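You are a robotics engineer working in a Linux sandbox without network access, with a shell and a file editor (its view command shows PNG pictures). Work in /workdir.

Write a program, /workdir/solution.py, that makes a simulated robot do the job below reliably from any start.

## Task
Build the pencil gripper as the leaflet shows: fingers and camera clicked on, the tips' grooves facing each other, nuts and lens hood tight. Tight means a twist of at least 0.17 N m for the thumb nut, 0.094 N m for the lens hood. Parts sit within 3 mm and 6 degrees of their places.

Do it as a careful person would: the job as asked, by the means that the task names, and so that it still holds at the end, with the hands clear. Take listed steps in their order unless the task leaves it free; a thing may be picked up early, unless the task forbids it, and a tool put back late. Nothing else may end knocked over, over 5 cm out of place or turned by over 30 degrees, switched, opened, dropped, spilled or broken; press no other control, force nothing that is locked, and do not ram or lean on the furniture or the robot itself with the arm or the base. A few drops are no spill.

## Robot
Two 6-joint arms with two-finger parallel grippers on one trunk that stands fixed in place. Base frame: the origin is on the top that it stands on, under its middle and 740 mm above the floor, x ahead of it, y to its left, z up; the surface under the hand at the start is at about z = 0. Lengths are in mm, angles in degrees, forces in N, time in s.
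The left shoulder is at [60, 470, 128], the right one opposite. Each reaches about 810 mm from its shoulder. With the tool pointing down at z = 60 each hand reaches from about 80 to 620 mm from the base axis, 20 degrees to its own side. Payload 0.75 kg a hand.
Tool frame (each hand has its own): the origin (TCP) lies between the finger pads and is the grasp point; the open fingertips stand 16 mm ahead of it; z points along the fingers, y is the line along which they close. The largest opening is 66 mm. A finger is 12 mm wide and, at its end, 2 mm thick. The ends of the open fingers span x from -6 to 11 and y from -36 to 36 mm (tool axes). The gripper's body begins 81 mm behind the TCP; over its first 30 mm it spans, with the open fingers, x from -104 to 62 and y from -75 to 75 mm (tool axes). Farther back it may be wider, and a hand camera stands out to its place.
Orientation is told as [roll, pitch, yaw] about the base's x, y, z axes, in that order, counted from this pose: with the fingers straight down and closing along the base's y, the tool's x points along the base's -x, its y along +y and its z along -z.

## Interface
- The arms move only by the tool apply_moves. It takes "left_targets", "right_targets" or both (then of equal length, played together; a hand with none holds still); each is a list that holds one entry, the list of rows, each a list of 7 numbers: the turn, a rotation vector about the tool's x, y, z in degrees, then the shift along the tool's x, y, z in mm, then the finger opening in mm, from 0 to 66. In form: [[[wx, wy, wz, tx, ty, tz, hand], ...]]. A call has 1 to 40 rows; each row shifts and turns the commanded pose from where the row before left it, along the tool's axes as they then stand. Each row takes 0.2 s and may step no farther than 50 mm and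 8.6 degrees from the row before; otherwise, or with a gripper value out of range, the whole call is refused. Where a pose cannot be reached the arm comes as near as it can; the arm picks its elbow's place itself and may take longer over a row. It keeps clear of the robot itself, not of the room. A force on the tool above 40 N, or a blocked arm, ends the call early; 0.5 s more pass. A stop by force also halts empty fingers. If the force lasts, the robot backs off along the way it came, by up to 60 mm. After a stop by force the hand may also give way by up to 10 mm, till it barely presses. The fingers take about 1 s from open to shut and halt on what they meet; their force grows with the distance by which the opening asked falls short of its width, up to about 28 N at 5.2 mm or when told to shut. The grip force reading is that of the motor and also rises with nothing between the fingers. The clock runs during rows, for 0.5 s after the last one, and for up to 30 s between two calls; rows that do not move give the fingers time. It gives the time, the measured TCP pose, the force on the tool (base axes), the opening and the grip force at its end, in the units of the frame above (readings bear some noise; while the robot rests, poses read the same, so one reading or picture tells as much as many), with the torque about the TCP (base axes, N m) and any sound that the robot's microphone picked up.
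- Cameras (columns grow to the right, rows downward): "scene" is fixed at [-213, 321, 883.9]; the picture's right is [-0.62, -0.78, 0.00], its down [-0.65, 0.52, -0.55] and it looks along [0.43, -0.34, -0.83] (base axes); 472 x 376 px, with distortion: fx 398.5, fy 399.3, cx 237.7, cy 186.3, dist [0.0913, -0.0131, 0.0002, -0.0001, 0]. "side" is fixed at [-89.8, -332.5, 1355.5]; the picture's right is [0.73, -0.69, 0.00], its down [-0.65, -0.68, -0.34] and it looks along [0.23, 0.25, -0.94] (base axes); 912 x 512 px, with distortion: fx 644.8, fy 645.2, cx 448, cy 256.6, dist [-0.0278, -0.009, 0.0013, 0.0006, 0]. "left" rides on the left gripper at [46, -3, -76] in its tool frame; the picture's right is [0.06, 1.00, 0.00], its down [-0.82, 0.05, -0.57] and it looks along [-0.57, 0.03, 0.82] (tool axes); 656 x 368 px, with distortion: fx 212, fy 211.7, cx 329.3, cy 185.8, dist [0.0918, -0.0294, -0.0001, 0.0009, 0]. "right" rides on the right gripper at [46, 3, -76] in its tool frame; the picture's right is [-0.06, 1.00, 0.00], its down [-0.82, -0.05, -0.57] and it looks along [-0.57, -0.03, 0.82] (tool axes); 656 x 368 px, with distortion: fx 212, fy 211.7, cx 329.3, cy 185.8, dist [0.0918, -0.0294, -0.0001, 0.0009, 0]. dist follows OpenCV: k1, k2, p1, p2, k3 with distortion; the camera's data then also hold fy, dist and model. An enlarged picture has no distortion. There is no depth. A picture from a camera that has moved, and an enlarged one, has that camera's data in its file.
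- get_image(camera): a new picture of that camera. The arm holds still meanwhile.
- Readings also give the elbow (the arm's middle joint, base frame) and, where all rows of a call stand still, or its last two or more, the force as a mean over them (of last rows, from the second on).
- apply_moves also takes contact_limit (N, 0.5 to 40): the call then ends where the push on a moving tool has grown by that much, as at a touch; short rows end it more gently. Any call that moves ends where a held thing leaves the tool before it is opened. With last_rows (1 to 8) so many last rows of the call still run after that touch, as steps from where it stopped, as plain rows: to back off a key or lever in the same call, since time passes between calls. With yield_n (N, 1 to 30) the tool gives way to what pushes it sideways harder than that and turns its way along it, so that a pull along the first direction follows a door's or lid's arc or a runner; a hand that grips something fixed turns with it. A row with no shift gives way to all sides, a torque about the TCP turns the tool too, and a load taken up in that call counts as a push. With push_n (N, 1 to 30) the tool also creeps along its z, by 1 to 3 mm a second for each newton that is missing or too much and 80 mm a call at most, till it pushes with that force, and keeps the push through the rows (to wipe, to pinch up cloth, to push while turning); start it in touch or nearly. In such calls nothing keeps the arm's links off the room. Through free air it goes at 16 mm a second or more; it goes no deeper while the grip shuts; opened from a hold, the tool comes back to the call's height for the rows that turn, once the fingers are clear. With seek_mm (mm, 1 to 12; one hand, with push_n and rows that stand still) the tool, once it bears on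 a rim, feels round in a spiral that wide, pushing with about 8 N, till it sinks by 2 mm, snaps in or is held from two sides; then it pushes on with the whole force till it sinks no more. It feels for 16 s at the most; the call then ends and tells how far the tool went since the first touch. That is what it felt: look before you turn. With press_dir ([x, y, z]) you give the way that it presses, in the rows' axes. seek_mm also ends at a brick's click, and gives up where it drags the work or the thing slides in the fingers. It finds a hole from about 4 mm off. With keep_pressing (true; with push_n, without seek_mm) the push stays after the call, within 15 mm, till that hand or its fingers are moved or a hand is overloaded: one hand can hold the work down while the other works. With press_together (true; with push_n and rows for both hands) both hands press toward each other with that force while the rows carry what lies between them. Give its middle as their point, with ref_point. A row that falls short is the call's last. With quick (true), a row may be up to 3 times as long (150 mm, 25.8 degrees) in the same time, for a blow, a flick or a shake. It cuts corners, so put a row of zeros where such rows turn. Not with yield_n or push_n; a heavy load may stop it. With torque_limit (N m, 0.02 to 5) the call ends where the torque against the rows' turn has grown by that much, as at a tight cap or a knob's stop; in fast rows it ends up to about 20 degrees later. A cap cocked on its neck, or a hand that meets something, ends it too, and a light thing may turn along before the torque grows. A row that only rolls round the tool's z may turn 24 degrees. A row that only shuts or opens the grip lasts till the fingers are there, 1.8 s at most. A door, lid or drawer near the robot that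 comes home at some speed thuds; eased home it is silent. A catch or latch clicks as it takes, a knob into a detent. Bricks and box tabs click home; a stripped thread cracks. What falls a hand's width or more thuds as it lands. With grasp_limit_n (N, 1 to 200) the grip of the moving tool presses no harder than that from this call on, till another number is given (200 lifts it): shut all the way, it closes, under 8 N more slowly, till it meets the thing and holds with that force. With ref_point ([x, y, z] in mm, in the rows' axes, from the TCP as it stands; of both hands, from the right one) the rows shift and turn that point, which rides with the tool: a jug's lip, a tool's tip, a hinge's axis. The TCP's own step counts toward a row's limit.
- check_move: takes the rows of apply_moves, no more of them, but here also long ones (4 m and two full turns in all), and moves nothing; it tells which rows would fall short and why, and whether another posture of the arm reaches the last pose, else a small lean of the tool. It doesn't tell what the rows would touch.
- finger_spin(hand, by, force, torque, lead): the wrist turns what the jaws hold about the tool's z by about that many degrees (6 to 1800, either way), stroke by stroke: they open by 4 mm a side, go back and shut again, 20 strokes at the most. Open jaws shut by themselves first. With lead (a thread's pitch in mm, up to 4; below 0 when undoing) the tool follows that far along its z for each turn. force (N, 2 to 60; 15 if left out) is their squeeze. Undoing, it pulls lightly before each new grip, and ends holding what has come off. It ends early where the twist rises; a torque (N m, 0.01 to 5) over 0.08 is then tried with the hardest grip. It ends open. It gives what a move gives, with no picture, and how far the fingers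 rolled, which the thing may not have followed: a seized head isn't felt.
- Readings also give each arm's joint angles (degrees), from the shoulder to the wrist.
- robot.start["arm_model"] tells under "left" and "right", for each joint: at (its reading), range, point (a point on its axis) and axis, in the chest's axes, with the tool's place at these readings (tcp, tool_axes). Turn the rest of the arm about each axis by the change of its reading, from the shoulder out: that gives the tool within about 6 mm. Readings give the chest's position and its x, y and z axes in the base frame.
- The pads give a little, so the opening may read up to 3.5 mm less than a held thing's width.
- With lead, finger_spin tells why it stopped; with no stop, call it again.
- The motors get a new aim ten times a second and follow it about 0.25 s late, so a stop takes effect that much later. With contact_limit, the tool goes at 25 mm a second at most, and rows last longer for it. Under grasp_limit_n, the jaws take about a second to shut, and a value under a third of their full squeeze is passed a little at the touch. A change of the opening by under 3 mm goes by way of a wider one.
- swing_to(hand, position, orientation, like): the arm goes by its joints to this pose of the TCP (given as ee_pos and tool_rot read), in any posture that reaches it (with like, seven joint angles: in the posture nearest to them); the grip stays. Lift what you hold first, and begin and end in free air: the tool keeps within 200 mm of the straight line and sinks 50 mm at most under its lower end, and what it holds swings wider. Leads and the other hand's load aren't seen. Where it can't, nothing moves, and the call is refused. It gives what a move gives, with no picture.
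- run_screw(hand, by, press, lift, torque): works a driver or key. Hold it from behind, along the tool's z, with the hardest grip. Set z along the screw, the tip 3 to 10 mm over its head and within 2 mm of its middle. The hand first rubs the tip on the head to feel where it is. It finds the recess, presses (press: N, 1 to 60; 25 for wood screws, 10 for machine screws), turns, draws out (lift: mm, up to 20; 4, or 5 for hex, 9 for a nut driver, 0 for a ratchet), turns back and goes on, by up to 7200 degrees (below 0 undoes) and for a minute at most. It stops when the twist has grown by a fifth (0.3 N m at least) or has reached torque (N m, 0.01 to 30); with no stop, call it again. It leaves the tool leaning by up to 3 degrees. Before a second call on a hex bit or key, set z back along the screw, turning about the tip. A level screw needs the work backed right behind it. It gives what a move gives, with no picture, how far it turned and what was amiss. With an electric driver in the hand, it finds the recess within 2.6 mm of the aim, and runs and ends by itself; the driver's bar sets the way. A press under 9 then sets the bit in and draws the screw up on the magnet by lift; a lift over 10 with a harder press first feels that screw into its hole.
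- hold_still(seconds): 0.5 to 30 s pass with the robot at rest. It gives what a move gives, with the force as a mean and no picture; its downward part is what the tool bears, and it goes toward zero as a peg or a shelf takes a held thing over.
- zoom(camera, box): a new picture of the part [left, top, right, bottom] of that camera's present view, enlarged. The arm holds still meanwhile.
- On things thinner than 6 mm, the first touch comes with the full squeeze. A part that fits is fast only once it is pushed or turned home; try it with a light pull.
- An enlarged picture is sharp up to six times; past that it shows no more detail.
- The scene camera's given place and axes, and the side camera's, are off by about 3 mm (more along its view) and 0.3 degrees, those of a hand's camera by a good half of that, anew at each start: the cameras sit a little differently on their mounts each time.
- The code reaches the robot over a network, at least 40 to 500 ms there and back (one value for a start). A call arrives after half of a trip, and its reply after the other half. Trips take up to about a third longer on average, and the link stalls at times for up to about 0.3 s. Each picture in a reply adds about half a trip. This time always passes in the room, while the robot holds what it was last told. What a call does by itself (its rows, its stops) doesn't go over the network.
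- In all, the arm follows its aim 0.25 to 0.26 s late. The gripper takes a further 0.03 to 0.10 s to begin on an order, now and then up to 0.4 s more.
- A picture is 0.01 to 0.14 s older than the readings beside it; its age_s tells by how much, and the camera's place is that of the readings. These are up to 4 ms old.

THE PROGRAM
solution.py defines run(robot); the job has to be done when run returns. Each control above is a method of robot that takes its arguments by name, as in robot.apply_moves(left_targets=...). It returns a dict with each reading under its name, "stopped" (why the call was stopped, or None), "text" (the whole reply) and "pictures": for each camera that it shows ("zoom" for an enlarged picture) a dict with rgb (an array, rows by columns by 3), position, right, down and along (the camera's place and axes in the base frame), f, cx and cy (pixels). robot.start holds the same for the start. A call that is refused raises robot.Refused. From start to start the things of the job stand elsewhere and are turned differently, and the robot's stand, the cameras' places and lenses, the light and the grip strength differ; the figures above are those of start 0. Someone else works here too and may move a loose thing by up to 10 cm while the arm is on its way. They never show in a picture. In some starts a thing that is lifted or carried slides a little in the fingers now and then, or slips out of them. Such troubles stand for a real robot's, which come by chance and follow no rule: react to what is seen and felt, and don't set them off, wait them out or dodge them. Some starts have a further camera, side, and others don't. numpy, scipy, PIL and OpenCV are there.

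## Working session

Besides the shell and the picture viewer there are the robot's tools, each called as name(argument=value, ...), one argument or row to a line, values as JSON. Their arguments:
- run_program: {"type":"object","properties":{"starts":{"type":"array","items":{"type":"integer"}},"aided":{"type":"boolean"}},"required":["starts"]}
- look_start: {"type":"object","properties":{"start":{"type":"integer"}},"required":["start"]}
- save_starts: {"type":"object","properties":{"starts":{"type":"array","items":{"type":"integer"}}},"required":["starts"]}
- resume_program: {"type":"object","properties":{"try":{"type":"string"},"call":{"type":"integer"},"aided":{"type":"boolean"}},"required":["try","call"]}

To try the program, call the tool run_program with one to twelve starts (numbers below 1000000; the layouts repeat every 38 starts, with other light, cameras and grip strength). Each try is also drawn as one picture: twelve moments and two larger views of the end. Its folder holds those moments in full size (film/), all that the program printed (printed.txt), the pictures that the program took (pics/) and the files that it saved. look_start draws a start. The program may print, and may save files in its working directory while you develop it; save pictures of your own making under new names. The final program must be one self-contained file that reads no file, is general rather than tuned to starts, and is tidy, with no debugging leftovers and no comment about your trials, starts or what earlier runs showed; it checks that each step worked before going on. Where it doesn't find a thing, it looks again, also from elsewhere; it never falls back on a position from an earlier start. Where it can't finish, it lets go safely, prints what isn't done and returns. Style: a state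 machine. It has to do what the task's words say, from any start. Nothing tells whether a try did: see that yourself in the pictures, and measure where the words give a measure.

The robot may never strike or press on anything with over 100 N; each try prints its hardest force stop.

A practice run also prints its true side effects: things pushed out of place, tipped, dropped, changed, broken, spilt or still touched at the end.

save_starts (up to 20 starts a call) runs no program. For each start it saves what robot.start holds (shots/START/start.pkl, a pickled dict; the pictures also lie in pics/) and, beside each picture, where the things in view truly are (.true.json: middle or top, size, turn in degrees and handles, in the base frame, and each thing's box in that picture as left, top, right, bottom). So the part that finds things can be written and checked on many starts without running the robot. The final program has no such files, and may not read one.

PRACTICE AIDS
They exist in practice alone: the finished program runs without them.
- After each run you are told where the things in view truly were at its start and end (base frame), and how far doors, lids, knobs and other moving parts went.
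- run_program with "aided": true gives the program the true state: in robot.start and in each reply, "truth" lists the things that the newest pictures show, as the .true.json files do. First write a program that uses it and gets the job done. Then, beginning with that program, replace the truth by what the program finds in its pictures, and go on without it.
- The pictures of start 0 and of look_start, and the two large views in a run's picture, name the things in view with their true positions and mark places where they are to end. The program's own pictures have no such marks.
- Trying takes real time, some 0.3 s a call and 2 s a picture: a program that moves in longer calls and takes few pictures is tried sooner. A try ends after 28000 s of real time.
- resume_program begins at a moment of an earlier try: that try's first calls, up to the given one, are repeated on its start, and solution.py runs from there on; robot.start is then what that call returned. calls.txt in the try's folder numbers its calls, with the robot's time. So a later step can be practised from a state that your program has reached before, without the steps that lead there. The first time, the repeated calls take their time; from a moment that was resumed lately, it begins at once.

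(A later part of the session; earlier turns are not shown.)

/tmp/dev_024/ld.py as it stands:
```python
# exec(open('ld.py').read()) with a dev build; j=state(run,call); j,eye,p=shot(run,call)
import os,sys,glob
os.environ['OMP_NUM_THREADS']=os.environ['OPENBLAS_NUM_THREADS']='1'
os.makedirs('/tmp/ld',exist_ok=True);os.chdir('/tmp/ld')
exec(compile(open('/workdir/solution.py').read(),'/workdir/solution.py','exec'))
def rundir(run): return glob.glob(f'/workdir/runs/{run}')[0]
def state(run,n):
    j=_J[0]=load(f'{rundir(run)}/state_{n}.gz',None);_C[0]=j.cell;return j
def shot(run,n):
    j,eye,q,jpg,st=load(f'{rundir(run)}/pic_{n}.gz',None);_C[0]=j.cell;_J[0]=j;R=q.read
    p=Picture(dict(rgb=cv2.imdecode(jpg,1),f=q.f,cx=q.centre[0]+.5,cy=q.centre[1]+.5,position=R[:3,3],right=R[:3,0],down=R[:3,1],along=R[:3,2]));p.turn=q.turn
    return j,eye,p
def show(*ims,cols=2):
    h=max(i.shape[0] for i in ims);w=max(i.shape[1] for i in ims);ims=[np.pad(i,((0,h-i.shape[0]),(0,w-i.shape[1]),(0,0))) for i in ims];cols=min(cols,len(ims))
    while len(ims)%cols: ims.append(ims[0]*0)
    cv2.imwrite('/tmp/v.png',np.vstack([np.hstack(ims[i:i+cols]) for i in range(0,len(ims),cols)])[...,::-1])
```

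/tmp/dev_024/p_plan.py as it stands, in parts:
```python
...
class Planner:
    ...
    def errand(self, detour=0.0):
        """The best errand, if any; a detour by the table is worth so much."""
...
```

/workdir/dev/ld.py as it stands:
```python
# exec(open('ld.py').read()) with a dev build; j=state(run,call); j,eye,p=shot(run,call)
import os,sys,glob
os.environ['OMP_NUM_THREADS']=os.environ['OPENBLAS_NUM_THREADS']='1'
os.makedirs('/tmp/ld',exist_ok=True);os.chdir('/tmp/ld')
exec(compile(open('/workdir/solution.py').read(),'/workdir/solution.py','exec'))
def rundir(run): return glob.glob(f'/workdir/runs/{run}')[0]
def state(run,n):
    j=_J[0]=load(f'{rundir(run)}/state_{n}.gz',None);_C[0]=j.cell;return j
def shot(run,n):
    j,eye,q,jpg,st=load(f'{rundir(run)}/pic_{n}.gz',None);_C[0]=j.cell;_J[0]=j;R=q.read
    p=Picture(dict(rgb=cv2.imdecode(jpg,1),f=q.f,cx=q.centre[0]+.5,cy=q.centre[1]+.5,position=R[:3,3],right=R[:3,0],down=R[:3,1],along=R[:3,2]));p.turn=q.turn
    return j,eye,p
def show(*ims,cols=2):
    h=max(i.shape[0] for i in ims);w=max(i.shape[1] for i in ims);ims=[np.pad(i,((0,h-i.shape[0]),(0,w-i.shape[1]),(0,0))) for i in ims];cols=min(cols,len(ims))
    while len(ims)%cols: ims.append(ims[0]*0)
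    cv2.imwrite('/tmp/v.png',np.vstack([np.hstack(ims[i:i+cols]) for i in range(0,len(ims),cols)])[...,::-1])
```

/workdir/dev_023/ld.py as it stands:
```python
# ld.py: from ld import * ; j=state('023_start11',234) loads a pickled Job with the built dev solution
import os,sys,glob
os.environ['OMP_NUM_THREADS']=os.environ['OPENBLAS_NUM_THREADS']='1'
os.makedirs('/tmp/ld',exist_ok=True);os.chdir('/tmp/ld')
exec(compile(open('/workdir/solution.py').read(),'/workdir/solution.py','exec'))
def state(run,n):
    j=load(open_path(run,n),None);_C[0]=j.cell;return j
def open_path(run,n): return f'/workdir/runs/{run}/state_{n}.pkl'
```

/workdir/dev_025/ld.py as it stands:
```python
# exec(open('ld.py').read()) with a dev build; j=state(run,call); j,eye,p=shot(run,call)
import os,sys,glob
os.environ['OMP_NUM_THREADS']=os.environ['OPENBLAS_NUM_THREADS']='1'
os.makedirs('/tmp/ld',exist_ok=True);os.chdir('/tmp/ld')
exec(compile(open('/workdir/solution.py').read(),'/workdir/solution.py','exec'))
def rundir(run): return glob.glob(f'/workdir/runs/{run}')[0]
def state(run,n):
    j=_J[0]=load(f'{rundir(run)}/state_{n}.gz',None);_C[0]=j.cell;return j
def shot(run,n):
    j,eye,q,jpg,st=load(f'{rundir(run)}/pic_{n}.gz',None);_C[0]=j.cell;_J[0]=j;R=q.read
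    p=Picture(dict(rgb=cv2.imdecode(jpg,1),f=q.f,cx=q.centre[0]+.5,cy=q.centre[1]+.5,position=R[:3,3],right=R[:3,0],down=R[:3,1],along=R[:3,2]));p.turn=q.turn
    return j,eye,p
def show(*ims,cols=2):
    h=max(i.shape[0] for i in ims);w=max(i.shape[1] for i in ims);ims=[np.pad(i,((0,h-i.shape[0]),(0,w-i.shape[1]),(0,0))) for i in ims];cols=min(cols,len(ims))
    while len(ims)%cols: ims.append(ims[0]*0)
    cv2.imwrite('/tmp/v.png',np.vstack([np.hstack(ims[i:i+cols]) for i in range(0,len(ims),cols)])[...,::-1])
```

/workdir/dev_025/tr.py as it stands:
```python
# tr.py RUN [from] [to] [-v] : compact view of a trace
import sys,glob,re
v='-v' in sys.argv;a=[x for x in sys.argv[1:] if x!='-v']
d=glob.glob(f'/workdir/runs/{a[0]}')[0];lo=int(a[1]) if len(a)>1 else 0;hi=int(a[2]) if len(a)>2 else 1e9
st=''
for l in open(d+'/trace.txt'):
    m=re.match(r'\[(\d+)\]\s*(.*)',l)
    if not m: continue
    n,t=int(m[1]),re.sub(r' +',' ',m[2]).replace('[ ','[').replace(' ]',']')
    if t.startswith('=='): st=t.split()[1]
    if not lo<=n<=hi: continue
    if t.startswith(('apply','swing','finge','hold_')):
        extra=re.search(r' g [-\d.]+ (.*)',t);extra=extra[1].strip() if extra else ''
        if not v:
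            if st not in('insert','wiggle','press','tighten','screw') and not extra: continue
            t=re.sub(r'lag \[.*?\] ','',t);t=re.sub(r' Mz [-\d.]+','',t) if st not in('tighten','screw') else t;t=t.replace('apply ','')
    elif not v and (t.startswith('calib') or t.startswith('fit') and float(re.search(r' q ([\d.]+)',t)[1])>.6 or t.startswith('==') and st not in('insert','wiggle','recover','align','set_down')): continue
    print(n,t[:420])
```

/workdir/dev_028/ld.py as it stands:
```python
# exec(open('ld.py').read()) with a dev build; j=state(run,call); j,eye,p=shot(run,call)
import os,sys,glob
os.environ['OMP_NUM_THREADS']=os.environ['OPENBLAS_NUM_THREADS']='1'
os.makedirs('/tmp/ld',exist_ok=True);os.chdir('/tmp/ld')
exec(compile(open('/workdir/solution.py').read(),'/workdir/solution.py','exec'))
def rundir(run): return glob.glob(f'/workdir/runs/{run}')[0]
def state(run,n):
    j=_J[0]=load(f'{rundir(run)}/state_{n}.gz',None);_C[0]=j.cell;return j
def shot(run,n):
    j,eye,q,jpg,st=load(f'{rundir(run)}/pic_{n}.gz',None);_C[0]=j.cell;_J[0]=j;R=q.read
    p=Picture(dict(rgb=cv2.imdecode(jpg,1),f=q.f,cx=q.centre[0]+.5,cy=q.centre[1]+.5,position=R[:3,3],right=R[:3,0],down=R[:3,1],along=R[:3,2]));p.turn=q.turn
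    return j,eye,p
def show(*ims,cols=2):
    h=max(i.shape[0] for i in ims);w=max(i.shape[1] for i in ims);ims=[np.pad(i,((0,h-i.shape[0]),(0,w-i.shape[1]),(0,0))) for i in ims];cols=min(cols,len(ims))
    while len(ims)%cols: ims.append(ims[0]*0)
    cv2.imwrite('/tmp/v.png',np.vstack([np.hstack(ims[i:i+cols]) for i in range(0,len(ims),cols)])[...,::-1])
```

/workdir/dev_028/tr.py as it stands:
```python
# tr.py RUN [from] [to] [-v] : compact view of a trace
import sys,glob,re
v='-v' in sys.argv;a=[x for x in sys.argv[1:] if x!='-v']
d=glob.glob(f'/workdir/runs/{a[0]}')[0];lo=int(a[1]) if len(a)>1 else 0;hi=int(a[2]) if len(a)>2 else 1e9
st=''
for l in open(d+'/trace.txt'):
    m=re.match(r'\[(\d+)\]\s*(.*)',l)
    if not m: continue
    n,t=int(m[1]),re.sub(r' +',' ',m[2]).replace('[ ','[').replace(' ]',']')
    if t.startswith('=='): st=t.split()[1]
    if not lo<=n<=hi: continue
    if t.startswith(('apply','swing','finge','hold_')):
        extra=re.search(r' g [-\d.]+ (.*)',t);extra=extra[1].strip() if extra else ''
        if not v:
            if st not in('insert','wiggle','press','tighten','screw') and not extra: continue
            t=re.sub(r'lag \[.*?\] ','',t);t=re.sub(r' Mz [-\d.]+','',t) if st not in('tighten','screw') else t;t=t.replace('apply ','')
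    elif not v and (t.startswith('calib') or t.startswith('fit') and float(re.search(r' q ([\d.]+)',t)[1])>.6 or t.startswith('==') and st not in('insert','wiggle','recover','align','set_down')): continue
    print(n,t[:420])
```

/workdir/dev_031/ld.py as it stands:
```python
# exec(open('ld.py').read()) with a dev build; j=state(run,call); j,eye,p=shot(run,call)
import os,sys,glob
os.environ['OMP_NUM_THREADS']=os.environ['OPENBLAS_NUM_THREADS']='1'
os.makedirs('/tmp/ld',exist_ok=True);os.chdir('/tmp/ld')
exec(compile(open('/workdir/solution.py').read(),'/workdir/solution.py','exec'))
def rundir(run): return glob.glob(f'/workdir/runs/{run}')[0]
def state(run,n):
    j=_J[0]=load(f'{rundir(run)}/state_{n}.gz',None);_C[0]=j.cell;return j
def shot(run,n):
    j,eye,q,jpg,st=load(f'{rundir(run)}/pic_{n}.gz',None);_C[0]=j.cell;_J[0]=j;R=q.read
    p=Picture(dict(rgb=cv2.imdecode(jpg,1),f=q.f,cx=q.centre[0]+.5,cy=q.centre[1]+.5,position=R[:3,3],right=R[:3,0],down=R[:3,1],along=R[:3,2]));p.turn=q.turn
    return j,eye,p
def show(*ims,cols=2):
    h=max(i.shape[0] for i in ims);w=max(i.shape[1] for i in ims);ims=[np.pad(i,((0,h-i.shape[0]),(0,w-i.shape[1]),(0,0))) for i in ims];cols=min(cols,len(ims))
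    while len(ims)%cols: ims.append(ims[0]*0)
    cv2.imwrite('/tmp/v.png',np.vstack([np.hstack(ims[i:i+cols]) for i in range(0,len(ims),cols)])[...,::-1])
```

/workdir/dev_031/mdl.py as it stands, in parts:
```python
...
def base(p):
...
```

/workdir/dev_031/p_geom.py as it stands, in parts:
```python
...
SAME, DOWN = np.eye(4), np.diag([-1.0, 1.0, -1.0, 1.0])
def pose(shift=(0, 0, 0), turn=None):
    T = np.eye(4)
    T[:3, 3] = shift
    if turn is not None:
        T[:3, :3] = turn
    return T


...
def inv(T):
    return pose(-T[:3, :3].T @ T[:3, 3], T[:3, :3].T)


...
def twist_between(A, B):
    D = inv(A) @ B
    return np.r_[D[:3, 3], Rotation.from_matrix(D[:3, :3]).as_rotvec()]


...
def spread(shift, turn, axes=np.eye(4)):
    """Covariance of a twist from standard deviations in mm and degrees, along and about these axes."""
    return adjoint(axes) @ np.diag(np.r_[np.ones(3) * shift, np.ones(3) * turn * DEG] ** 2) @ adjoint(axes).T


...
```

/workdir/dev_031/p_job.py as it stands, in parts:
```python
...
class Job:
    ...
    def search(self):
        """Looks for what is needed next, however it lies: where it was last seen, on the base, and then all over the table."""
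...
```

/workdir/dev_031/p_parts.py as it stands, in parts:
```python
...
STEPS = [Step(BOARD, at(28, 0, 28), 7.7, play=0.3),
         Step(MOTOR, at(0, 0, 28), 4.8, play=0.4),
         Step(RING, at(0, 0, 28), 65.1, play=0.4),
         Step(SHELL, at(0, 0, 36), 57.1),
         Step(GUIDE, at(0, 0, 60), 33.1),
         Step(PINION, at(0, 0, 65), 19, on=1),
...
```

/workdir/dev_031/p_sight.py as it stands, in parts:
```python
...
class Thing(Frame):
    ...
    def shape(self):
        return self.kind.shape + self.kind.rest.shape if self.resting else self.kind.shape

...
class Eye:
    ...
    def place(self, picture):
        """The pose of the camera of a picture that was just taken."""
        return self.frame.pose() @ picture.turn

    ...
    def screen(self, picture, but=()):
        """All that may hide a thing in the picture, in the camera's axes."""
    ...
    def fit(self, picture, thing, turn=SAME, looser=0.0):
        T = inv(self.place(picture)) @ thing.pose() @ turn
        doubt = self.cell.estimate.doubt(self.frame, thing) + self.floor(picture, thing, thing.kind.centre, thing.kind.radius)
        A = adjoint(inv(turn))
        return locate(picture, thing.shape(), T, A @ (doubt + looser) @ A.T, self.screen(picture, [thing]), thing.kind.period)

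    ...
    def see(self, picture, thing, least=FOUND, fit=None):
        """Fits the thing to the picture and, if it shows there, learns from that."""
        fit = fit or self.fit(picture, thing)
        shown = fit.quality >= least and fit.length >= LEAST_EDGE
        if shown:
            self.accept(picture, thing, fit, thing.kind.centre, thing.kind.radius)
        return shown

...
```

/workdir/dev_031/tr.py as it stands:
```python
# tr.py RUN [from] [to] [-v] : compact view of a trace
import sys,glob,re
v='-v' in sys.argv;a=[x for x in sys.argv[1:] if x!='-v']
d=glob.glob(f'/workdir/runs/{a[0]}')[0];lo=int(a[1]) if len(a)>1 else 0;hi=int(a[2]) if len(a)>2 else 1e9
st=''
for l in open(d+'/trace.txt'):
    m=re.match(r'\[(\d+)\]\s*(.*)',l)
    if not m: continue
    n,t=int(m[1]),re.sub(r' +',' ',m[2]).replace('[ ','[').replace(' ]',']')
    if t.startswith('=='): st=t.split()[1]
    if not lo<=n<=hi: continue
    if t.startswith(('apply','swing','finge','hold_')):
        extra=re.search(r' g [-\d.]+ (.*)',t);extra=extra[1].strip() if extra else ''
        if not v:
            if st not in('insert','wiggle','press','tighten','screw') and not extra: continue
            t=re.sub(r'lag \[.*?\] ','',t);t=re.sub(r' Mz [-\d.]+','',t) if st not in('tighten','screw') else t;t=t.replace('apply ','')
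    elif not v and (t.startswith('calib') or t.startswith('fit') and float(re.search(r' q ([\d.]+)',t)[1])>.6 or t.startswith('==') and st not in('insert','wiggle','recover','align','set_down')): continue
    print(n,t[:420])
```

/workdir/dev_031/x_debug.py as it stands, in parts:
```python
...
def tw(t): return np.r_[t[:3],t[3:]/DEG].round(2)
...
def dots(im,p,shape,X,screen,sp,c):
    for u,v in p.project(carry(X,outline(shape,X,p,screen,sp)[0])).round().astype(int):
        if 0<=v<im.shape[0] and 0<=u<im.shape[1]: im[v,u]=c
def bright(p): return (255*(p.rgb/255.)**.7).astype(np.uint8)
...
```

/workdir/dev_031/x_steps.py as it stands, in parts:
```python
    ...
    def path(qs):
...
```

```bash
cd /workdir/dev; for s in 40 47; do echo S$s; python - $s <<'E'
import re,sys
L=open('/workdir/runs/031_start%s/trace.txt'%sys.argv[1]).read().split('\n')
on=False
for l in L:
    if '== choose 6' in l: on=True
    if '== choose 16' in l: break
    if not on: continue
    t=re.sub(r' +',' ',l).replace('[ ','[').replace(' ]',']')
    if re.search(r'MOUNTED (tooth|grip|groov|pini)|== (centre|wiggle|secure)',t): print(t[:110])
E
done
```

```text
S40
[321] == centre 6 cpu 59
[327] MOUNTED toothed jaw [0.33 0.2 0. -0.27 -0.01 -0.06] base [318.4 0.6 0.01] -90.08
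[354] == centre 7 cpu 62
[360] MOUNTED toothed jaw [0.68 -0.36 0.02 -0.05 -0.07 0.14] base [318.36 0.57 0.01] -90.09
[541] == secure 10 cpu 77
[667] == secure 11 cpu 87
[701] == centre 12 cpu 95
[707] MOUNTED gripper finger [0.48 0.21 0.03 -0.05 0.01 0.19] base [318.18 0.52 0.02] -90.08
[741] == centre 13 cpu 103
[748] MOUNTED gripper finger [-0.25 -0.2 0.02 0.06 -0.06 0.59] base [318.17 0.5 0.02] -90.08
[774] == centre 14 cpu 110
[781] MOUNTED grooved tip [-0.52 0.43 0.01 0.13 0.04 0.05] base [318.17 0.51 0.02] -90.08
[805] == wiggle 15 cpu 116 2.0
[807] == wiggle 15 cpu 116 3.0
[809] == wiggle 15 cpu 116 4.0
[813] == centre 15 cpu 116
[824] MOUNTED grooved tip [2.06 0.69 0.03 -0.15 0.03 0.26] base [318.22 0.51 0.02] -90.07
S47
[386] == centre 6 cpu 84
[392] MOUNTED toothed jaw [-0.14 0.83 -0. -0.11 0.07 -0.33] base [327.51 2.57 0.] -89.42
[426] == centre 7 cpu 90
[434] MOUNTED toothed jaw [0.93 -0.99 0.01 0.25 0.19 -0.21] base [327.31 2.57 0.] -89.42
[663] == secure 10 cpu 167
[772] == secure 11 cpu 173
[802] == wiggle 12 cpu 180 2.0
[805] == centre 12 cpu 180
[816] MOUNTED gripper finger [-2.6 0.53 0.06 0.08 0.16 -0.22] base [327.53 2.57 -0.] -89.42
[840] == centre 13 cpu 187
[848] MOUNTED gripper finger [1.15 -0.44 0.04 -0.03 0.03 -0.67] base [327.49 2.51 -0.] -89.42
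[879] == centre 14 cpu 195
[890] MOUNTED grooved tip [-1.78 0.89 0.02 0.05 0.14 0.02] base [327.47 2.48 -0.] -89.43
[914] == wiggle 15 cpu 199 2.0
[917] == wiggle 15 cpu 199 3.0
[920] == wiggle 15 cpu 199 4.0
[943] == centre 15 cpu 202
[954] MOUNTED grooved tip [1.86 0.06 0.04 -0.37 0.2 -0.] base [327.42 2.56 0.] -89.42
```

```bash
cd /workdir/dev; cat p_plan.py; tail -22 p_parts.py
```

```text
from p_find import *

# ---------------------------------------------------------------- planning

def lattice(low, high, step):
    axes = [np.linspace(a, b, int(np.ceil((b - a) / step)) + 1) for a, b in zip(low, high)]
    return np.stack(np.meshgrid(*axes, indexing='ij'), -1).reshape(-1, len(axes))


def finger_points():
    levels = np.array([(-70, -22, 27, 4, 32), (-52, -26, 31, 4, 34), (-44, -23, 28.5, 4, 34), (-38, -20, 24, 4, 32),
                       (-30, -17.5, 17.5, 4, 23), (16, -1.5, 8.7, 0, 1.7)])
    points = []
    for z in np.r_[-70:-10:6, -10:17:2]:
        back, front, inner, outer = (np.interp(z, levels[:, 0], column) for column in levels.T[1:])
        points.append(lattice((back, inner, z), (front, outer, z), 5))
    return np.concatenate(points)


FINGER_POINTS = finger_points()
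BODY_POINTS = np.concatenate([lattice(low, high, 7) for low, high in (
    ((-25, -77, -72), (25, 77, -72)), ((-110, -22, -94), (-25, 22, -94)), ((25, -22, -72), (62, 22, -72)),
    ((-115, -50, -135), (70, 50, -135)))])
HAND_ENDS = np.array([(x, side * y, z, 1) for side in (-1, 1) for x, y, z in (
    (3, 35, 16), (-26, 67, -52), (31, 67, -52), (-25, 77, -72), (25, 77, -72), (62, 22, -72))]).T


@functools.lru_cache
def hand_points(opening):
    one = FINGER_POINTS + (0, opening / 2, 0)
    return np.concatenate([one, one * (1, -1, 1), BODY_POINTS])


class Terrain:
    """The height of what stands on each square millimetre of the table, grown sideways by several margins."""
    CORNER, SIZE, MARGINS = Ground.CORNER, Ground.SIZE, (1, 4, 12)

    def __init__(self, things, unknown):
        height = np.kron(unknown, np.ones((Ground.STEP,) * 2)).astype(np.float32)
        for thing in things:
            low, relief = self.relief(thing)
            first, last = np.clip([low - self.CORNER, low - self.CORNER + relief.shape], 0, self.SIZE)
            skip = first - (low - self.CORNER)
            patch = height[first[0]:last[0], first[1]:last[1]]
            np.maximum(patch, relief[skip[0]:skip[0] + patch.shape[0], skip[1]:skip[1] + patch.shape[1]], out=patch)
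        self.maps = {m: cv2.dilate(height, round_kernel(2 * m + 1)) for m in self.MARGINS}

    @staticmethod
    def relief(thing):
        T = thing.pose()
        if thing.relief is None or abs((T - thing.relief[0])[:3] * (60, 60, 60, 1)).max() > 0.5:
            shape, far = thing.shape().placed(T), 1e5
            low, high = np.floor(shape.corners().min(0)[:2]), np.ceil(shape.corners().max(0)[:2])
            above = pose((*low, far)) @ np.diag([1.0, -1, -1, 1])
            depth = shape.placed(inv(above)).cast(lattice((0, 0), high - low, 1) * (1, -1) / far)[0]
            thing.relief = T, low.astype(int), np.maximum(far - depth, 0).reshape((high - low).astype(int) + 1)
        return thing.relief[1:]

    def gaps(self, points, margin):
        """How high the points are above what lies within the margin of them."""
        x, y = ((points[:, k] + (0.5 - self.CORNER[k])).astype(int) for k in (0, 1))
        return points[:, 2] - self.maps[margin].take(x * self.SIZE[1] + y, mode='clip')

    def clearance(self, points, margin):
        return self.gaps(points, margin).min()

    def bears(self, kind, T, slack):
        """Whether a thing at T neither floats over what is there nor sinks into it."""
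        corners = carry(T, kind.shape.corners())
        return self.clearance(corners, 12) < slack and np.percentile(self.gaps(corners, 1), 60) > -slack and corners[:, 2].min() > -slack


def comfortable(q, spare=0):
    """Within the joints' range, not at full stretch, nor with the upper arm leaning far back, where the room is unknown."""
    return ((q > JOINT_RANGE[0] + spare) & (q < JOINT_RANGE[1] - spare)).all(-1) & (q[..., 2] > 20) & (q[..., 1] > -14)


def strain(arm, T):
    """How ill a pose, or each of many, suits an arm; infinite where it lies beyond it.
    The robot keeps the hand well off the arm's own pedestal."""
    q, wrist = arm.solve(T), T[..., :3, 3] - HAND * T[..., :3, 2] - arm.shoulder[:3, 3]
    x, y, z = np.moveaxis((T @ HAND_ENDS)[..., :3, :], -2, 0)
    room = (np.hypot(x - arm.shoulder[0, 3], y - arm.shoulder[1, 3]) + 0.2 * np.maximum(0, z - 60)).min(-1)
    cost = (np.maximum(0, norm(wrist) - 555) / 20 + np.maximum(0, 200 - norm(wrist[..., :2])) / 20
            + (np.maximum(0, 122 - room) / 6) ** 2 + 0.1 * (q[..., 5] / 170) ** 2)
    return np.where(comfortable(q, 3.5), cost, np.inf)


def joints_near(arm, T):
    """Joints that bring the tool's point to T's, with the hand leaning to or from the shoulder as far as that takes."""
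    out = (T[:3, 3] - arm.shoulder[:3, 3]) * (1, 1, 0)
    across = unit(np.cross(out, (0, 0, 1))) * (1 if norm(out) > 380 else -1)
    for lean in range(0, 60, 2):
        q = arm.solve(pose(T[:3, 3], rot(across * lean * DEG) @ T[:3, :3]))
        if comfortable(q):
            return q
    return None


def raised(T, height):
    return pose((0, 0, height)) @ T


def upright_leg(arm, T, rise, up=np.array([0, 0, 1])):
    """Joint angles along the way straight up from T, without T itself."""
    leg = [joints_near(arm, pose(dz * up) @ T) for dz in np.linspace(0, rise, int(abs(rise) / 8) + 2)[1:]]
    if any(q is None for q in leg):
        raise Trouble('a pose is out of reach')
    return leg


def route(arm, goal, terrain, points, gap, slope):
    """Legs of joint angles that lead up, across and down to the joints of the goal. On the way across, the points
    keep the gap to what lies under them and no more, as far as that slope allows, or else a steep one;
    high things are gone round."""
    start = arm.joints
    first, last = arm.pose_at(start), arm.pose_at(goal)
    way = last[:3, 3] - first[:3, 3]
    shares = np.linspace(0, 1, int(max(norm(way) / 15, abs(goal - start).max() / 6)) + 2)
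    across = [arm.pose_at(start + t * (goal - start)) for t in shares]
    aside, inward = unit(np.cross(way, (0, 0, 1))), unit((arm.shoulder - last)[:3, 3] * (1, 1, 0))
    bulges = [np.zeros(3)] + [size * side for size in (50, 100) for side in (aside, -aside, inward)]
    for margin in Terrain.MARGINS[::-1]:
        options = []
        for bulge in bulges:
            poses = [pose(bulge * min(1, 3 * t, 3 - 3 * t)) @ T for t, T in zip(shares, across)]
            needs = np.array([T[2, 3] + gap - terrain.clearance(carry(T, points), margin) for T in poses])
            needs[[0, -1]] = np.maximum(needs[[0, -1]], (first[2, 3], last[2, 3]))
            along = np.r_[0, np.cumsum(norm(np.diff([T[:2, 3] for T in poses], axis=0)) + 1)]
            for steep, rise in itertools.product((0, 2), (0, 15, 40, 80)):
                heights = rise + (needs - (slope + steep) * np.maximum(abs(along[:, None] - along) - 20, 0)).max(1)
                options.append(((steep, heights[1:] @ np.diff(along) + 200 * heights.max()),
                                [raised(T, height - T[2, 3]) for T, height in zip(poses, heights)]))
        for _, poses in sorted(options, key=lambda option: option[0]):
            level = list(itertools.takewhile(lambda q: q is not None, (joints_near(arm, T) for T in poses)))
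            if len(level) == len(poses) and all(terrain.clearance(carry(arm.pose_at(q), points), margin) > gap - 4 for q in level):
                up, down = (upright_leg(arm, T, arm.pose_at(q)[2, 3] - T[2, 3]) for T, q in ((first, level[0]), (last, level[-1])))
                return [leg for leg in ([start, *up], level, [*down[::-1], goal]) if np.ptp(leg, axis=0).max() > 0.05]
    raise Trouble('no clear way was found')


def viewpoint(arm, spot, distance, terrain, yaw=0, lowest=0.0, oblique=0.0):
    """The tool's pose for a view of the spot that is as nearly so oblique as the arm can make it, if any."""
    options, points = [], hand_points(WIDEST)
    for lean, tilt in lattice((-42, -30), (42, 30), 6):
        T = at(yaw=yaw) @ pose(turn=rot((tilt * DEG, 0, 0))) @ DOWN @ pitched(lean)
        slant = np.arccos(-T[2, :3] @ SIGHT) / DEG
        options.append((((slant - oblique) / 15) ** 2 + (tilt / 15) ** 2 + (lean / 100) ** 2, pose(spot - carry(T, LENS + distance * SIGHT)) @ T))
    least, best = np.inf, None
    for cost, T in sorted(options, key=lambda option: option[0]):
        if cost < least and T[2, 3] >= lowest:
            cost += strain(arm, T)
            if cost < least and terrain.clearance(carry(T, points), 12) > 25:
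                least, best = cost, T
    return best


class Hold:
    """A way to hold a part: the tool's pose in the part's axes, the part's width there, and how ill it serves."""

    def __init__(self, tool, width, cost, rough=False):
        self.tool, self.width, self.cost, self.rough = tool, width, cost, rough
        self.straight = not rough and lean_of(tool) < 3 and tool[2, 2] < 0 and norm(carry(tool, (0, 0, 12))[:2]) < 2.5


def holds(kind):
    axes = {'x': at(yaw=90), 'y': SAME, 'z': pose(turn=rot((90 * DEG, 0, 0)))}
    fine, coarse = (*range(-170, -30, 10), -45, *range(-32, 33, 8), 45, *range(40, 181, 10)), range(-180, 180, 15)
    for rank, (*point, axis, width) in enumerate([*kind.grips, *kind.rough]):
        rough = rank >= len(kind.grips)
        for flip, pitch in itertools.product((0, 180) if kind.period == 360 or axis == 'z' else (0,), coarse if rough else fine):
            ends = pose((0 if kind.threaded and not pitch else -3, 0, -11 - 3.5 * abs(np.sin(pitch * DEG))))
            yield Hold(pose(point) @ axes[axis] @ at(yaw=flip) @ DOWN @ pitched(pitch) @ ends, width, 3 if rough else 0.5 * rank, rough)


class Stance:
    """A hand at a part: how ill it serves, the turn of the part's symmetry that it uses, and the fingers' opening."""

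    def __init__(self, cost, turn=SAME, opening=None):
        self.cost, self.turn, self.opening = cost, turn, opening


class Errand:
    """An arm takes a part and brings it to its seat, or to a spot on the table where it can be taken better.
    With no stance to put it down in, it is just laid aside."""

    def __init__(self, cost, arm, part, hold, take, spot, put):
        self.cost, self.arm, self.part, self.hold, self.take, self.spot, self.put = cost, arm, part, hold, take, spot, put

    def grasp_pose(self):
        return self.part.pose() @ self.take.turn @ self.hold.tool


# The gaps beside the part, the margins round the fingers, and how ill those serve.
PICKING = ((7, 12, 0), (5, 4, 0.4), (4, 1, 1.5), (2.5, 1, 3))
PLACING = ((4, 4, 0), (3, 1, 0.7), (1.5, 1, 2))
RELAY_COST, DEAR = 3.0, 14.0
# Unknown things are taken to be as high as a tall part, and lower only where that leaves no fair way.
UNKNOWN_HEIGHTS = (60, 35, 15)


class Planner:
    """Finds the least ill ways to move a part, which may be in a hand already. Shunned tool poses cost more."""

    def __init__(self, cell, shunned, unknown, part, hold=None):
        self.arms, self.kind, self.shunned, self.part = cell.arms, part.kind, shunned, part
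        self.terrain, self.holds = terrain_of(cell, part, unknown), [*holds(part.kind), *([hold] if hold else [])]
        self.tools = np.array([each.tool for each in self.holds])
        if hold:
            self.takes = {(arm, hold): Stance(0) for arm in self.arms if arm.tool is part.parent}
        else:
            self.takes = self.stances(part.pose(), part.kind.likes, 20, PICKING, keep_near=0.5)

    def stances(self, T, turns, rise, gaps, sink=0.0, keep_near=0.0):
        """For each arm and hold, the best way to have it on the part at T, and to rise from there.
        The finger ends may meet things over the last sink mm."""
        found, tools = {}, T @ np.array(turns)[:, None] @ self.tools
        turn, hold = np.nonzero((tools[..., 2, 2] < -0.6) & (abs(tools[..., 2, 1]) < (0.7 if self.part.propped else 0.25)))
        tools = tools[turn, hold]
        for arm in self.arms:
            costs = (lean_of(tools) / 20 + np.maximum(strain(arm, tools), strain(arm, raised(tools, rise)))
                     + keep_near * (1 - nearness(raised(tools, 45), arm.pose()))
                     + sum(5 * nearness(tools, other) for who, other in self.shunned if who is arm))
            for i, (gap, margin, extra) in itertools.product(np.argsort(costs)[:np.isfinite(costs).sum()], gaps):
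                key, opening = (arm, self.holds[hold[i]]), min(self.holds[hold[i]].width + 2 * gap, WIDEST)
                if key not in found or costs[i] + extra < found[key].cost:
                    if self.terrain.clearance(carry(tools[i], hand_points(opening)), margin) > 0.3 - sink:
                        found[key] = Stance(costs[i] + extra, turns[turn[i]], opening)
        return found

    def spots(self, room):
        """For one free place after the other, the ways in which the part can be laid there."""
        kind, upright = self.kind, any(hold.straight for _, hold in self.takes) and self.part.pose()[2, 2] > 0.9
        lays = [at()] * (kind is not BOARD) + [lay for lay in kind.lays if not upright and lay[2, 2] < 0.9]
        for place in free_places(self.terrain, 0.8 * kind.radius + room):
            spots = [at(*place, 0, yaw) @ at(*-carry(lay, kind.centre)[:2]) @ lay
                     for lay in lays for yaw in range(0, 360 if lean_of(lay) > 1 else kind.period or 1, 30)]
            spots = [T for T in spots if self.terrain.clearance(carry(T, lattice(kind.low - 6, kind.high + 6, 12)) * (1, 1, 0), 12) >= 0]
            yield [(T, self.stances(T, kind.likes, 20, PICKING)) for T in spots]

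    def best(self, *options):
        """The least ill errand. Each option tells, for an arm and a hold, the cost of the way on, its first spot and the stance there."""
        errands = [Errand(hold.cost + take.cost + ways[arm, hold][0], arm, self.part, hold, take, *ways[arm, hold][1:])
                   for ways in options for (arm, hold), take in self.takes.items() if (arm, hold) in ways]
        return min(errands, key=lambda errand: errand.cost, default=None)

    def to_seat(self, step, seat, detour):
        """The way to the seat, by spots on the table if need be; such a detour is worth so much."""
        direct = {(arm, hold): (put.cost + max(0, lean_of(hold.tool) - 34) / 2, None, put)
                  for (arm, hold), put in self.stances(seat, self.kind.turns, step.entry + 6, PLACING, step.sink).items()
                  if hold.straight or not (hold.rough or self.kind.threaded)}
        if not self.takes or not direct:
            return None
        enough = (RELAY_COST + 0.7 + min(way[0] for way in direct.values())
                  + min(take.cost + hold.cost for (_, hold), take in self.takes.items()))
        at_once = {key: (cost + detour, *way) for key, (cost, *way) in direct.items()}
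        relayed, known, more, none = {}, [], self.spots(0), (np.inf,)
            errand = self.best(at_once, relayed)
            if errand and errand.cost < enough + 0.4 * tried ** 2:
                break
            known += next(more, [])
            for spot, stances in 3 * known:
                rest = RELAY_COST + min((stance.cost + key[1].cost + min(direct.get(key, none)[0], relayed.get(key, none)[0])
                                         for key, stance in stances.items()), default=np.inf)
                for key, stance in stances.items():
                    if stance.cost + rest < relayed.get(key, none)[0]:
                        relayed[key] = stance.cost + rest, spot, stance
        return self.best(at_once, relayed) or self.best(dict.fromkeys(self.takes, (100, None, None)))

    def out_of_the_way(self):
        for spots in itertools.islice(self.spots(25), 6 * bool(self.takes)):
            errand = self.best(*({key: (put.cost - 3 * spot[2, 2], spot, put) for key, put in puts.items()} for spot, puts in spots))
            if errand:
                return errand
        return None


def free_places(terrain, radius):
    """Places on the table with so much room round them, the handiest first."""
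    taken, patch = [], np.concatenate([ring(disc(2 * share * radius), 0) for share in (0.2, 0.6, 1)])
    for place in sorted(lattice((90, -350), (440, 350), 25), key=lambda place: norm((place - (170, 0)) * (0.6, 1))):
        if terrain.clearance(patch + (*place, 0), 12) >= 0 and all(norm(place - other) > 30 for other in taken):
            taken.append(place)
            yield place


def nearness(A, B):
    """One for the same pose, fading as the two differ."""
    angle = np.arccos(np.clip(((A[..., :3, :3] * B[:3, :3]).sum((-2, -1)) - 1) / 2, -1, 1))
    return np.exp(-(norm(A[..., :3, 3] - B[:3, 3]) / 30) ** 2 - (angle / (20 * DEG)) ** 2)


def terrain_of(cell, without=None, unknown=UNKNOWN_HEIGHTS[0]):
    return Terrain([thing for thing in cell.things if thing is not without and not thing.held], cell.ground.heights(unknown))
         Step(POST, at(0, 48.1, 28), 15.9),
         Step(CAMERA, at(0, 48.1, 68.6), 8.4, on=16, bears=1, clicks=True),
         Step(HOOD, at(0, 48.1, 92.5), 6.8, on=17, bears=3)]
KINDS = [BASE, *dict.fromkeys(step.kind for step in STEPS)]


# ---------------------------------------------------------------- the gripper

def finger_rings(levels):
    return [ring(rect(front - back, outer - inner, (front + back) / 2, (inner + outer) / 2), z)
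            for z, back, front, inner, outer in levels]


FINGER_END = solid(finger_rings([(-30, -17.4, 17.55, 4.35, 22.35), (16, -1.37, 8.63, -0.1, 1.55)]), 'black', foot=0)
FINGER_ROOT = solid(finger_rings([(-70, -22, 27, 4, 32), (-52, -26, 31, 4, 34), (-44, -23, 28.5, 4, 34),
                                  (-38, -20, 24, 4, 32), (-30, -17, 15, 4, 24)]), 'black', weight=0)
PADS = pose((3, 0, 12))


def both_fingers(shape, width):
    one = shape.placed(at(y=width / 2))
    return one + one.placed(np.diag([1.0, -1, 1, 1]))
```

```bash
cd /workdir/dev; cat > /tmp/yaw.py <<'E'
exec(open('/workdir/dev/ld.py').read())
import re
for d in sorted(glob.glob('/workdir/runs/031_start*')):
    run=os.path.basename(d)
    ns=sorted(int(re.search(r'pic_(\d+)',f)[1]) for f in glob.glob(d+'/pic_*.gz'))
    j,eye,p=shot(run,ns[-1])
    out=[]
    for i in (16,17):
        part=j.mounted[STEPS[i]]
        before=tw(twist_between(STEPS[i].seat,part.local))
        f=eye.fit(p,part,SAME,spread([1,1,.3],[1,1,5]))
        T=inv(j.base.pose())@eye.place(p)@f.T
        out.append((part.kind.name,'was %.1f'%before[5],'q %.2f n %d'%(f.quality,f.length),tw(twist_between(STEPS[i].seat,T))))
    print(run,*out)
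E
python /tmp/yaw.py
```

```text
031_start18 ('camera post', 'was 0.0', 'q 0.95 n 84', array([-0.28, -0.16,  0.13,  0.27,  0.71, -2.21])) ('camera', 'was 0.1', 'q 0.59 n 793', array([ 0.1 , -0.17,  0.46,  0.74, -0.03, -2.68]))
031_start32 ('camera post', 'was 0.0', 'q 0.90 n 96', array([ 0.34,  0.49, -1.74, -0.12,  0.14,  2.78])) ('camera', 'was 0.3', 'q 0.66 n 779', array([ 1.31,  2.06, -1.15,  4.46, -2.89,  2.07]))
031_start34 ('camera post', 'was 0.0', 'q 0.00 n 0', array([ 0.85,  0.53, -0.91,  3.51, -0.64,  0.01])) ('camera', 'was -0.1', 'q 0.68 n 733', array([-0.03,  0.11, -1.25, -1.14,  0.09, -1.54]))
031_start40 ('camera post', 'was 0.2', 'q 0.00 n 0', array([-2.45,  3.57, -0.45,  1.46, -2.71,  6.57])) ('camera', 'was 0.2', 'q 0.62 n 862', array([-0.35,  0.17,  1.  ,  0.32,  0.44, -1.12]))
031_start42 ('camera post', 'was -0.7', 'q 0.84 n 106', array([ 0.27,  0.24, -0.27, -0.39,  0.91, -2.49])) ('camera', 'was -0.5', 'q 0.74 n 880', array([ 0.01,  0.2 ,  0.73,  0.47,  0.81, -2.84]))
031_start45 ('camera post', 'was 0.2', 'q 0.94 n 96', array([ 0.66,  0.75, -1.38, -0.1 , -0.24,  1.02])) ('camera', 'was 0.4', 'q 0.71 n 776', array([0.5 , 0.26, 1.15, 0.92, 0.21, 1.22]))
031_start46 ('camera post', 'was -0.1', 'q 0.69 n 76', array([ 1.  ,  3.27,  0.16,  0.05, -0.23,  1.79])) ('camera', 'was 0.1', 'q 0.68 n 726', array([-0.13, -0.09, -0.67,  0.27, -0.09, -3.5 ]))
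031_start47 ('camera post', 'was 0.2', 'q 0.00 n 0', array([-1.26, -2.08,  0.96, -2.96, -0.06, 12.97])) ('camera', 'was 0.3', 'q 0.67 n 741', array([ 1.39,  2.77, -1.96,  5.21, -3.1 , -3.17]))
031_start49 ('camera post', 'was 0.0', 'q 0.86 n 50', array([-0.66,  0.75, -0.19,  0.47,  0.43,  1.76])) ('camera', 'was 0.2', 'q 0.70 n 812', array([-0.17, -0.45,  1.15,  0.44,  0.57, -3.44]))
031_start50 ('camera post', 'was 0.1', 'q 0.00 n 0', array([-0.2 ,  0.06, -0.03,  0.24,  0.05, -3.22])) ('camera', 'was 0.2', 'q 0.67 n 768', array([ 0.15, -0.18,  0.34,  0.27, -0.17, -2.72]))
031_start57 ('camera post', 'was 0.2', 'q 0.95 n 91', array([-0.35,  0.31, -0.81,  0.07,  0.1 , -1.18])) ('camera', 'was 0.4', 'q 0.75 n 804', array([-0.42,  0.11,  0.27,  0.55,  0.25, -1.16]))
031_start59 ('camera post', 'was 0.3', 'q 0.96 n 67', array([-0.32, -0.32,  0.12,  0.19,  0.4 , -1.  ])) ('camera', 'was 0.4', 'q 0.64 n 775', array([ 0.08,  1.81, -0.24,  4.6 ,  0.21, -1.68]))
```

```bash
cd /workdir/dev; cat > /tmp/yaw2.py <<'E'
exec(open('/workdir/dev/ld.py').read())
import re
ims=[]
for s in (32,47,59,42):
    d='/workdir/runs/031_start%d'%s
    run=os.path.basename(d)
    ns=sorted(int(re.search(r'pic_(\d+)',f)[1]) for f in glob.glob(d+'/pic_*.gz'))
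    j,eye,p=shot(run,ns[-1]);im=bright(p)
    eye.see(p,j.base,.5)
    for part in (j.mounted[STEPS[17]],j.mounted[STEPS[16]],j.errand.part):
        dots(im,p,part.shape(),inv(eye.place(p))@part.pose(),eye.screen(p,[part]),4,(0,255,255))
    ims.append(im)
show(*ims)
E
python /tmp/yaw2.py; python tr.py 031_start32 1200 1281 | cut -c1-200 | tail -50
```

```text
1200 r 2 [368.6 -0.2 111.1] F [-8.5 -14.9 -0.6] Mz 0.08 w 19.9 g 32.9 
1201 r 2 [368.9 -0.1 110.8] F [7.9 13.3 14.3] Mz 0.01 w 19.9 g 33.1 
1202 r 2 [368.9 -0. 110.9] F [-2.7 -5.2 4.1] Mz 0.07 w 19.9 g 32.8 
1203 r 2 [368.9 -0.1 111.] F [-5.6 -10.3 2.4] Mz 0.1 w 19.9 g 32.6 
1204 r 2 [368.8 -0.2 110.9] F [-5.3 -10.3 1.1] Mz 0.04 w 19.9 g 33.0 
1205 r 2 [368.8 -0.2 110.9] F [-3. -6.9 3.4] Mz 0.08 w 19.9 g 33.0 
1206 r 2 [368.8 -0.2 110.9] F [-3.1 -5.5 3.6] Mz 0.1 w 19.9 g 32.9 
1207 r 2 [368.8 -0.2 110.8] F [3.3 4.1 8.2] Mz 0.0 w 19.9 g 32.6 
1208 r 2 [368.7 -0.3 110.8] F [0.5 1. 6.2] Mz 0.03 w 19.9 g 33.4 
1209 r 2 [368.7 -0.3 110.8] F [0.2 0.6 5.8] Mz 0.07 w 19.9 g 33.3 
1210 r 2 [368.7 -0.3 110.8] F [-5.9 -10. 1.5] Mz 0.1 w 19.9 g 33.1 
1211 r 2 [368.7 -0.3 110.8] F [-3.6 -5.3 2.5] Mz 0.06 w 19.9 g 32.4 
1212 r 2 [368.6 -0.3 110.8] F [-4.3 -9.5 1.8] Mz 0.06 w 19.9 g 33.1 
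1218 r 6 [368.9 -0.4 111.6] F [3.9 6.6 8.9] w 20.6 g 32.9 {'torque_limit': 0.08}
1224 r 6 [368.8 -0.8 111.] F [4.4 7.8 10.1] w 20.3 g 33.1 {'torque_limit': 0.08}
1234 r 6 [369.5 -0.7 110.2] F [-2.5 -4.5 0.9] w 19.9 g 33.2 {'torque_limit': 0.08}
1240 r 6 [370.2 -1. 111.1] F [4.6 8.6 11.8] w 20.6 g 32.9 {'torque_limit': 0.08}
1246 r 6 [370. -1. 111.2] F [5.3 8.9 12.9] w 20.6 g 33.0 {'torque_limit': 0.08}
1255 r 6 [368.5 -0.9 111.] F [2.6 3.8 6.1] w 19.9 g 33.1 {'torque_limit': 0.08}
1261 r 6 [370.1 -0.7 112.4] F [8.2 15.3 10.] w 19.9 g 32.6 {'torque_limit': 0.08} stopped in row 4 (right hand): the torque grew by the amount asked; the commanded pose is now the measured one
1263 r 1 [369.9 -0.7 115.9] F [4. 6.2 2.7] Mz 0.01 w 19.9 g 33.1 
1264 r 3 [369.9 -0.7 115.7] F [4.9 8.4 2.9] Mz 0.02 w 30.1 g 0.0 
1265 r 3 [369.7 -0.2 113.] F [5.4 9.7 2.5] Mz -0.05 w 30.1 g 0.0 
1266 r 3 [369.7 -0.2 113.] F [2.3 3.9 0.7] Mz -0.01 w 20.6 g 33.1 
1267 r 1 [369.6 -0.3 113.] F [4. 7.2 7.3] Mz -0.02 w 20.6 g 33.2 
1268 r 2 [369.6 -0.3 113.] F [-2.1 -5.7 3.8] Mz 0.07 w 20.6 g 33.1 
1269 r 2 [369.8 -0.2 113.1] F [-9. -15.2 -0.2] Mz 0.09 w 20.6 g 32.9 
1270 r 2 [369.8 -0.4 113.] F [2.4 2.5 8.6] Mz 0.16 w 20.6 g 33.1 
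1271 r 2 [369.9 -0.4 113.1] F [-5.4 -10. 1.5] Mz 0.23 w 20.6 g 33.3 
1272 r 2 [370. -0.3 113.1] F [-9.3 -15.8 0.3] Mz 0.22 w 20.6 g 33.3 
1278 proof 0.74
1278 MOUNTED lens hood [0.19 -0.06 -0.01 0.13 0.15 1.33] base [321.21 -0.22 0.] -90.29
```

View /tmp/v.png

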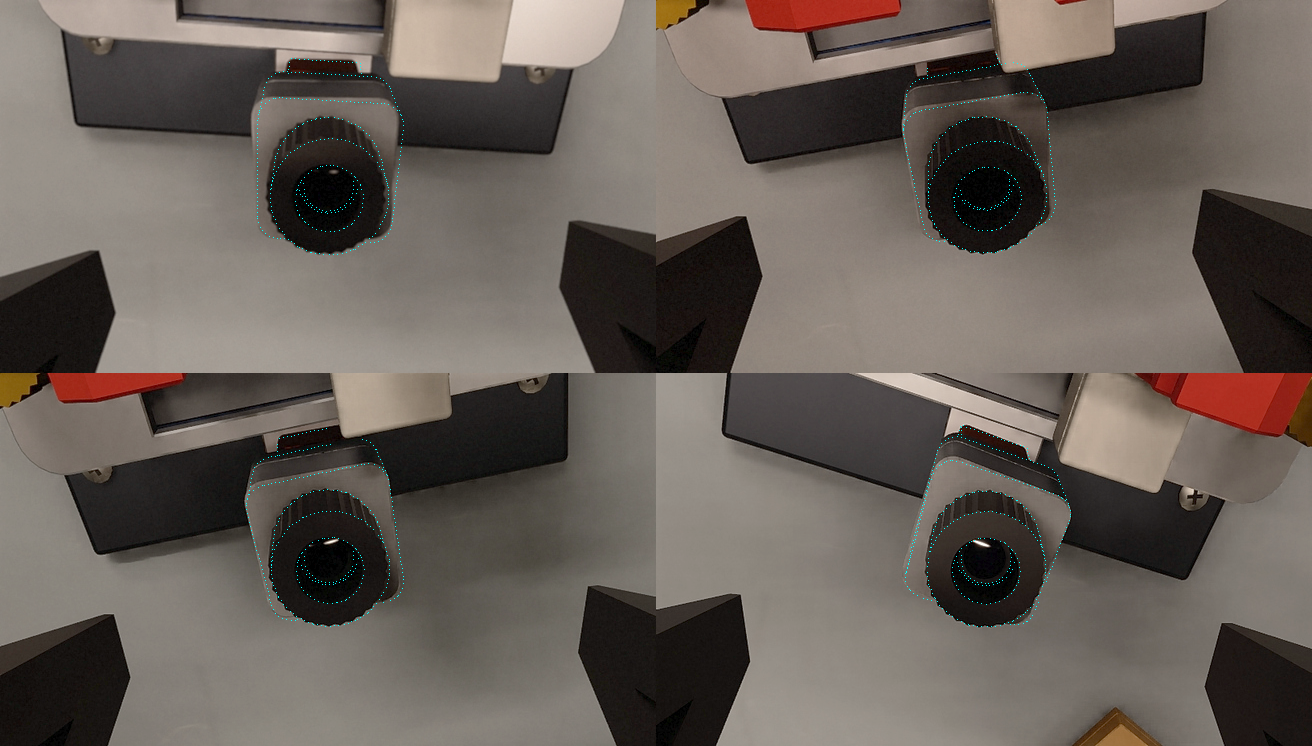

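```bash
cd /workdir/dev; grep -l crack ../runs/0[23]*/trace.txt; for s in 34 59 47 40; do echo S$s; grep -n '== \(wiggle\|recover\|choose\) 1[45]' ../runs/031_start$s/trace.txt | cut -d: -f2 | tr '\n' ';' | sed 's/cpu [0-9]*//g'; echo; done; python - <<'E'
import re,glob
for f in sorted(glob.glob('/workdir/runs/031_*/trace.txt')):
    L=open(f).read().split('\n');out=[];mz=[]
    for l in L:
        m=re.search(r' Mz ([-\d.]+)',l)
        if m: mz.append(float(m[1]))
        m=re.search(r'== secure (10|11|18)',l)
        if m: out.append(mz[-4:])
    print(f.split('/')[3],out)
E
```

```text
S34
[717] == choose 14 ;[743] == wiggle 14  2.0;[745] == wiggle 14  3.0;[747] == wiggle 14  4.0;[749] == recover 14  the grooved tip does not go in;[764] == wiggle 14  2.0;[766] == wiggle 14  3.0;[768] == wiggle 14  4.0;[770] == recover 14  the grooved tip does not go in;[785] == wiggle 14  2.0;[787] == wiggle 14  3.0;[790] == wiggle 14  4.0;[792] == recover 14  the grooved tip does not go in;[804] == choose 14 ;[807] == choose 14 ;[845] == choose 15 ;
S59
[796] == choose 14 ;[818] == wiggle 14  2.0;[820] == wiggle 14  3.0;[822] == wiggle 14  4.0;[825] == recover 14  the grooved tip does not go in;[855] == choose 15 ;
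S47
[848] == choose 14 ;[890] == choose 15 ;[914] == wiggle 15  2.0;[917] == wiggle 15  3.0;[920] == wiggle 15  4.0;[923] == recover 15  the grooved tip does not go in;
S40
[748] == choose 14 ;[781] == choose 15 ;[805] == wiggle 15  2.0;[807] == wiggle 15  3.0;[809] == wiggle 15  4.0;
031_start18 [[0.23, 0.28, 0.26, 0.36], [0.24, 0.26, 0.36, 0.39], [0.15, 0.2, 0.2, 0.22]]
031_start32 [[0.19, 0.22, 0.29, 0.29], [0.29, 0.23, 0.31, 0.36], [0.09, 0.16, 0.23, 0.22]]
031_start34 [[0.23, 0.17, 0.39, 0.42], [0.21, 0.31, 0.27, 0.26], [0.06, 0.19, 0.17, 0.27]]
031_start40 [[0.23, 0.26, 0.31, 0.32], [0.2, 0.27, 0.3, 0.31], [0.08, 0.16, 0.25, 0.2]]
031_start42 [[0.26, 0.29, 0.31, 0.33], [0.25, 0.31, 0.29, 0.33], [0.06, 0.17, 0.18, 0.22]]
031_start45 [[0.23, 0.26, 0.3, 0.27], [0.22, 0.28, 0.3, 0.31], [0.15, 0.15, 0.22, 0.21]]
031_start46 [[0.22, 0.3, 0.28, 0.33], [0.25, 0.23, 0.3, 0.31], [0.06, 0.15, 0.22, 0.19]]
031_start47 [[0.25, 0.26, 0.28, 0.32], [0.24, 0.29, 0.27, 0.35], [0.12, 0.19, 0.19, 0.23]]
031_start49 [[0.04, 0.32, 0.45, 0.24], [0.22, 0.24, 0.26, 0.3], [0.16, 0.18, 0.21, 0.21]]
031_start50 [[0.2, 0.22, 0.25, 0.43], [0.24, 0.18, 0.24, 0.4], [0.14, 0.2, 0.18, 0.24]]
031_start57 [[0.22, 0.26, 0.26, 0.32], [0.22, 0.16, 0.31, 0.4], [0.1, 0.15, 0.22, 0.28]]
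031_start59 [[0.24, 0.28, 0.28, 0.32], [0.22, 0.28, 0.29, 0.32], [0.17, 0.2, 0.18, 0.2]]
```

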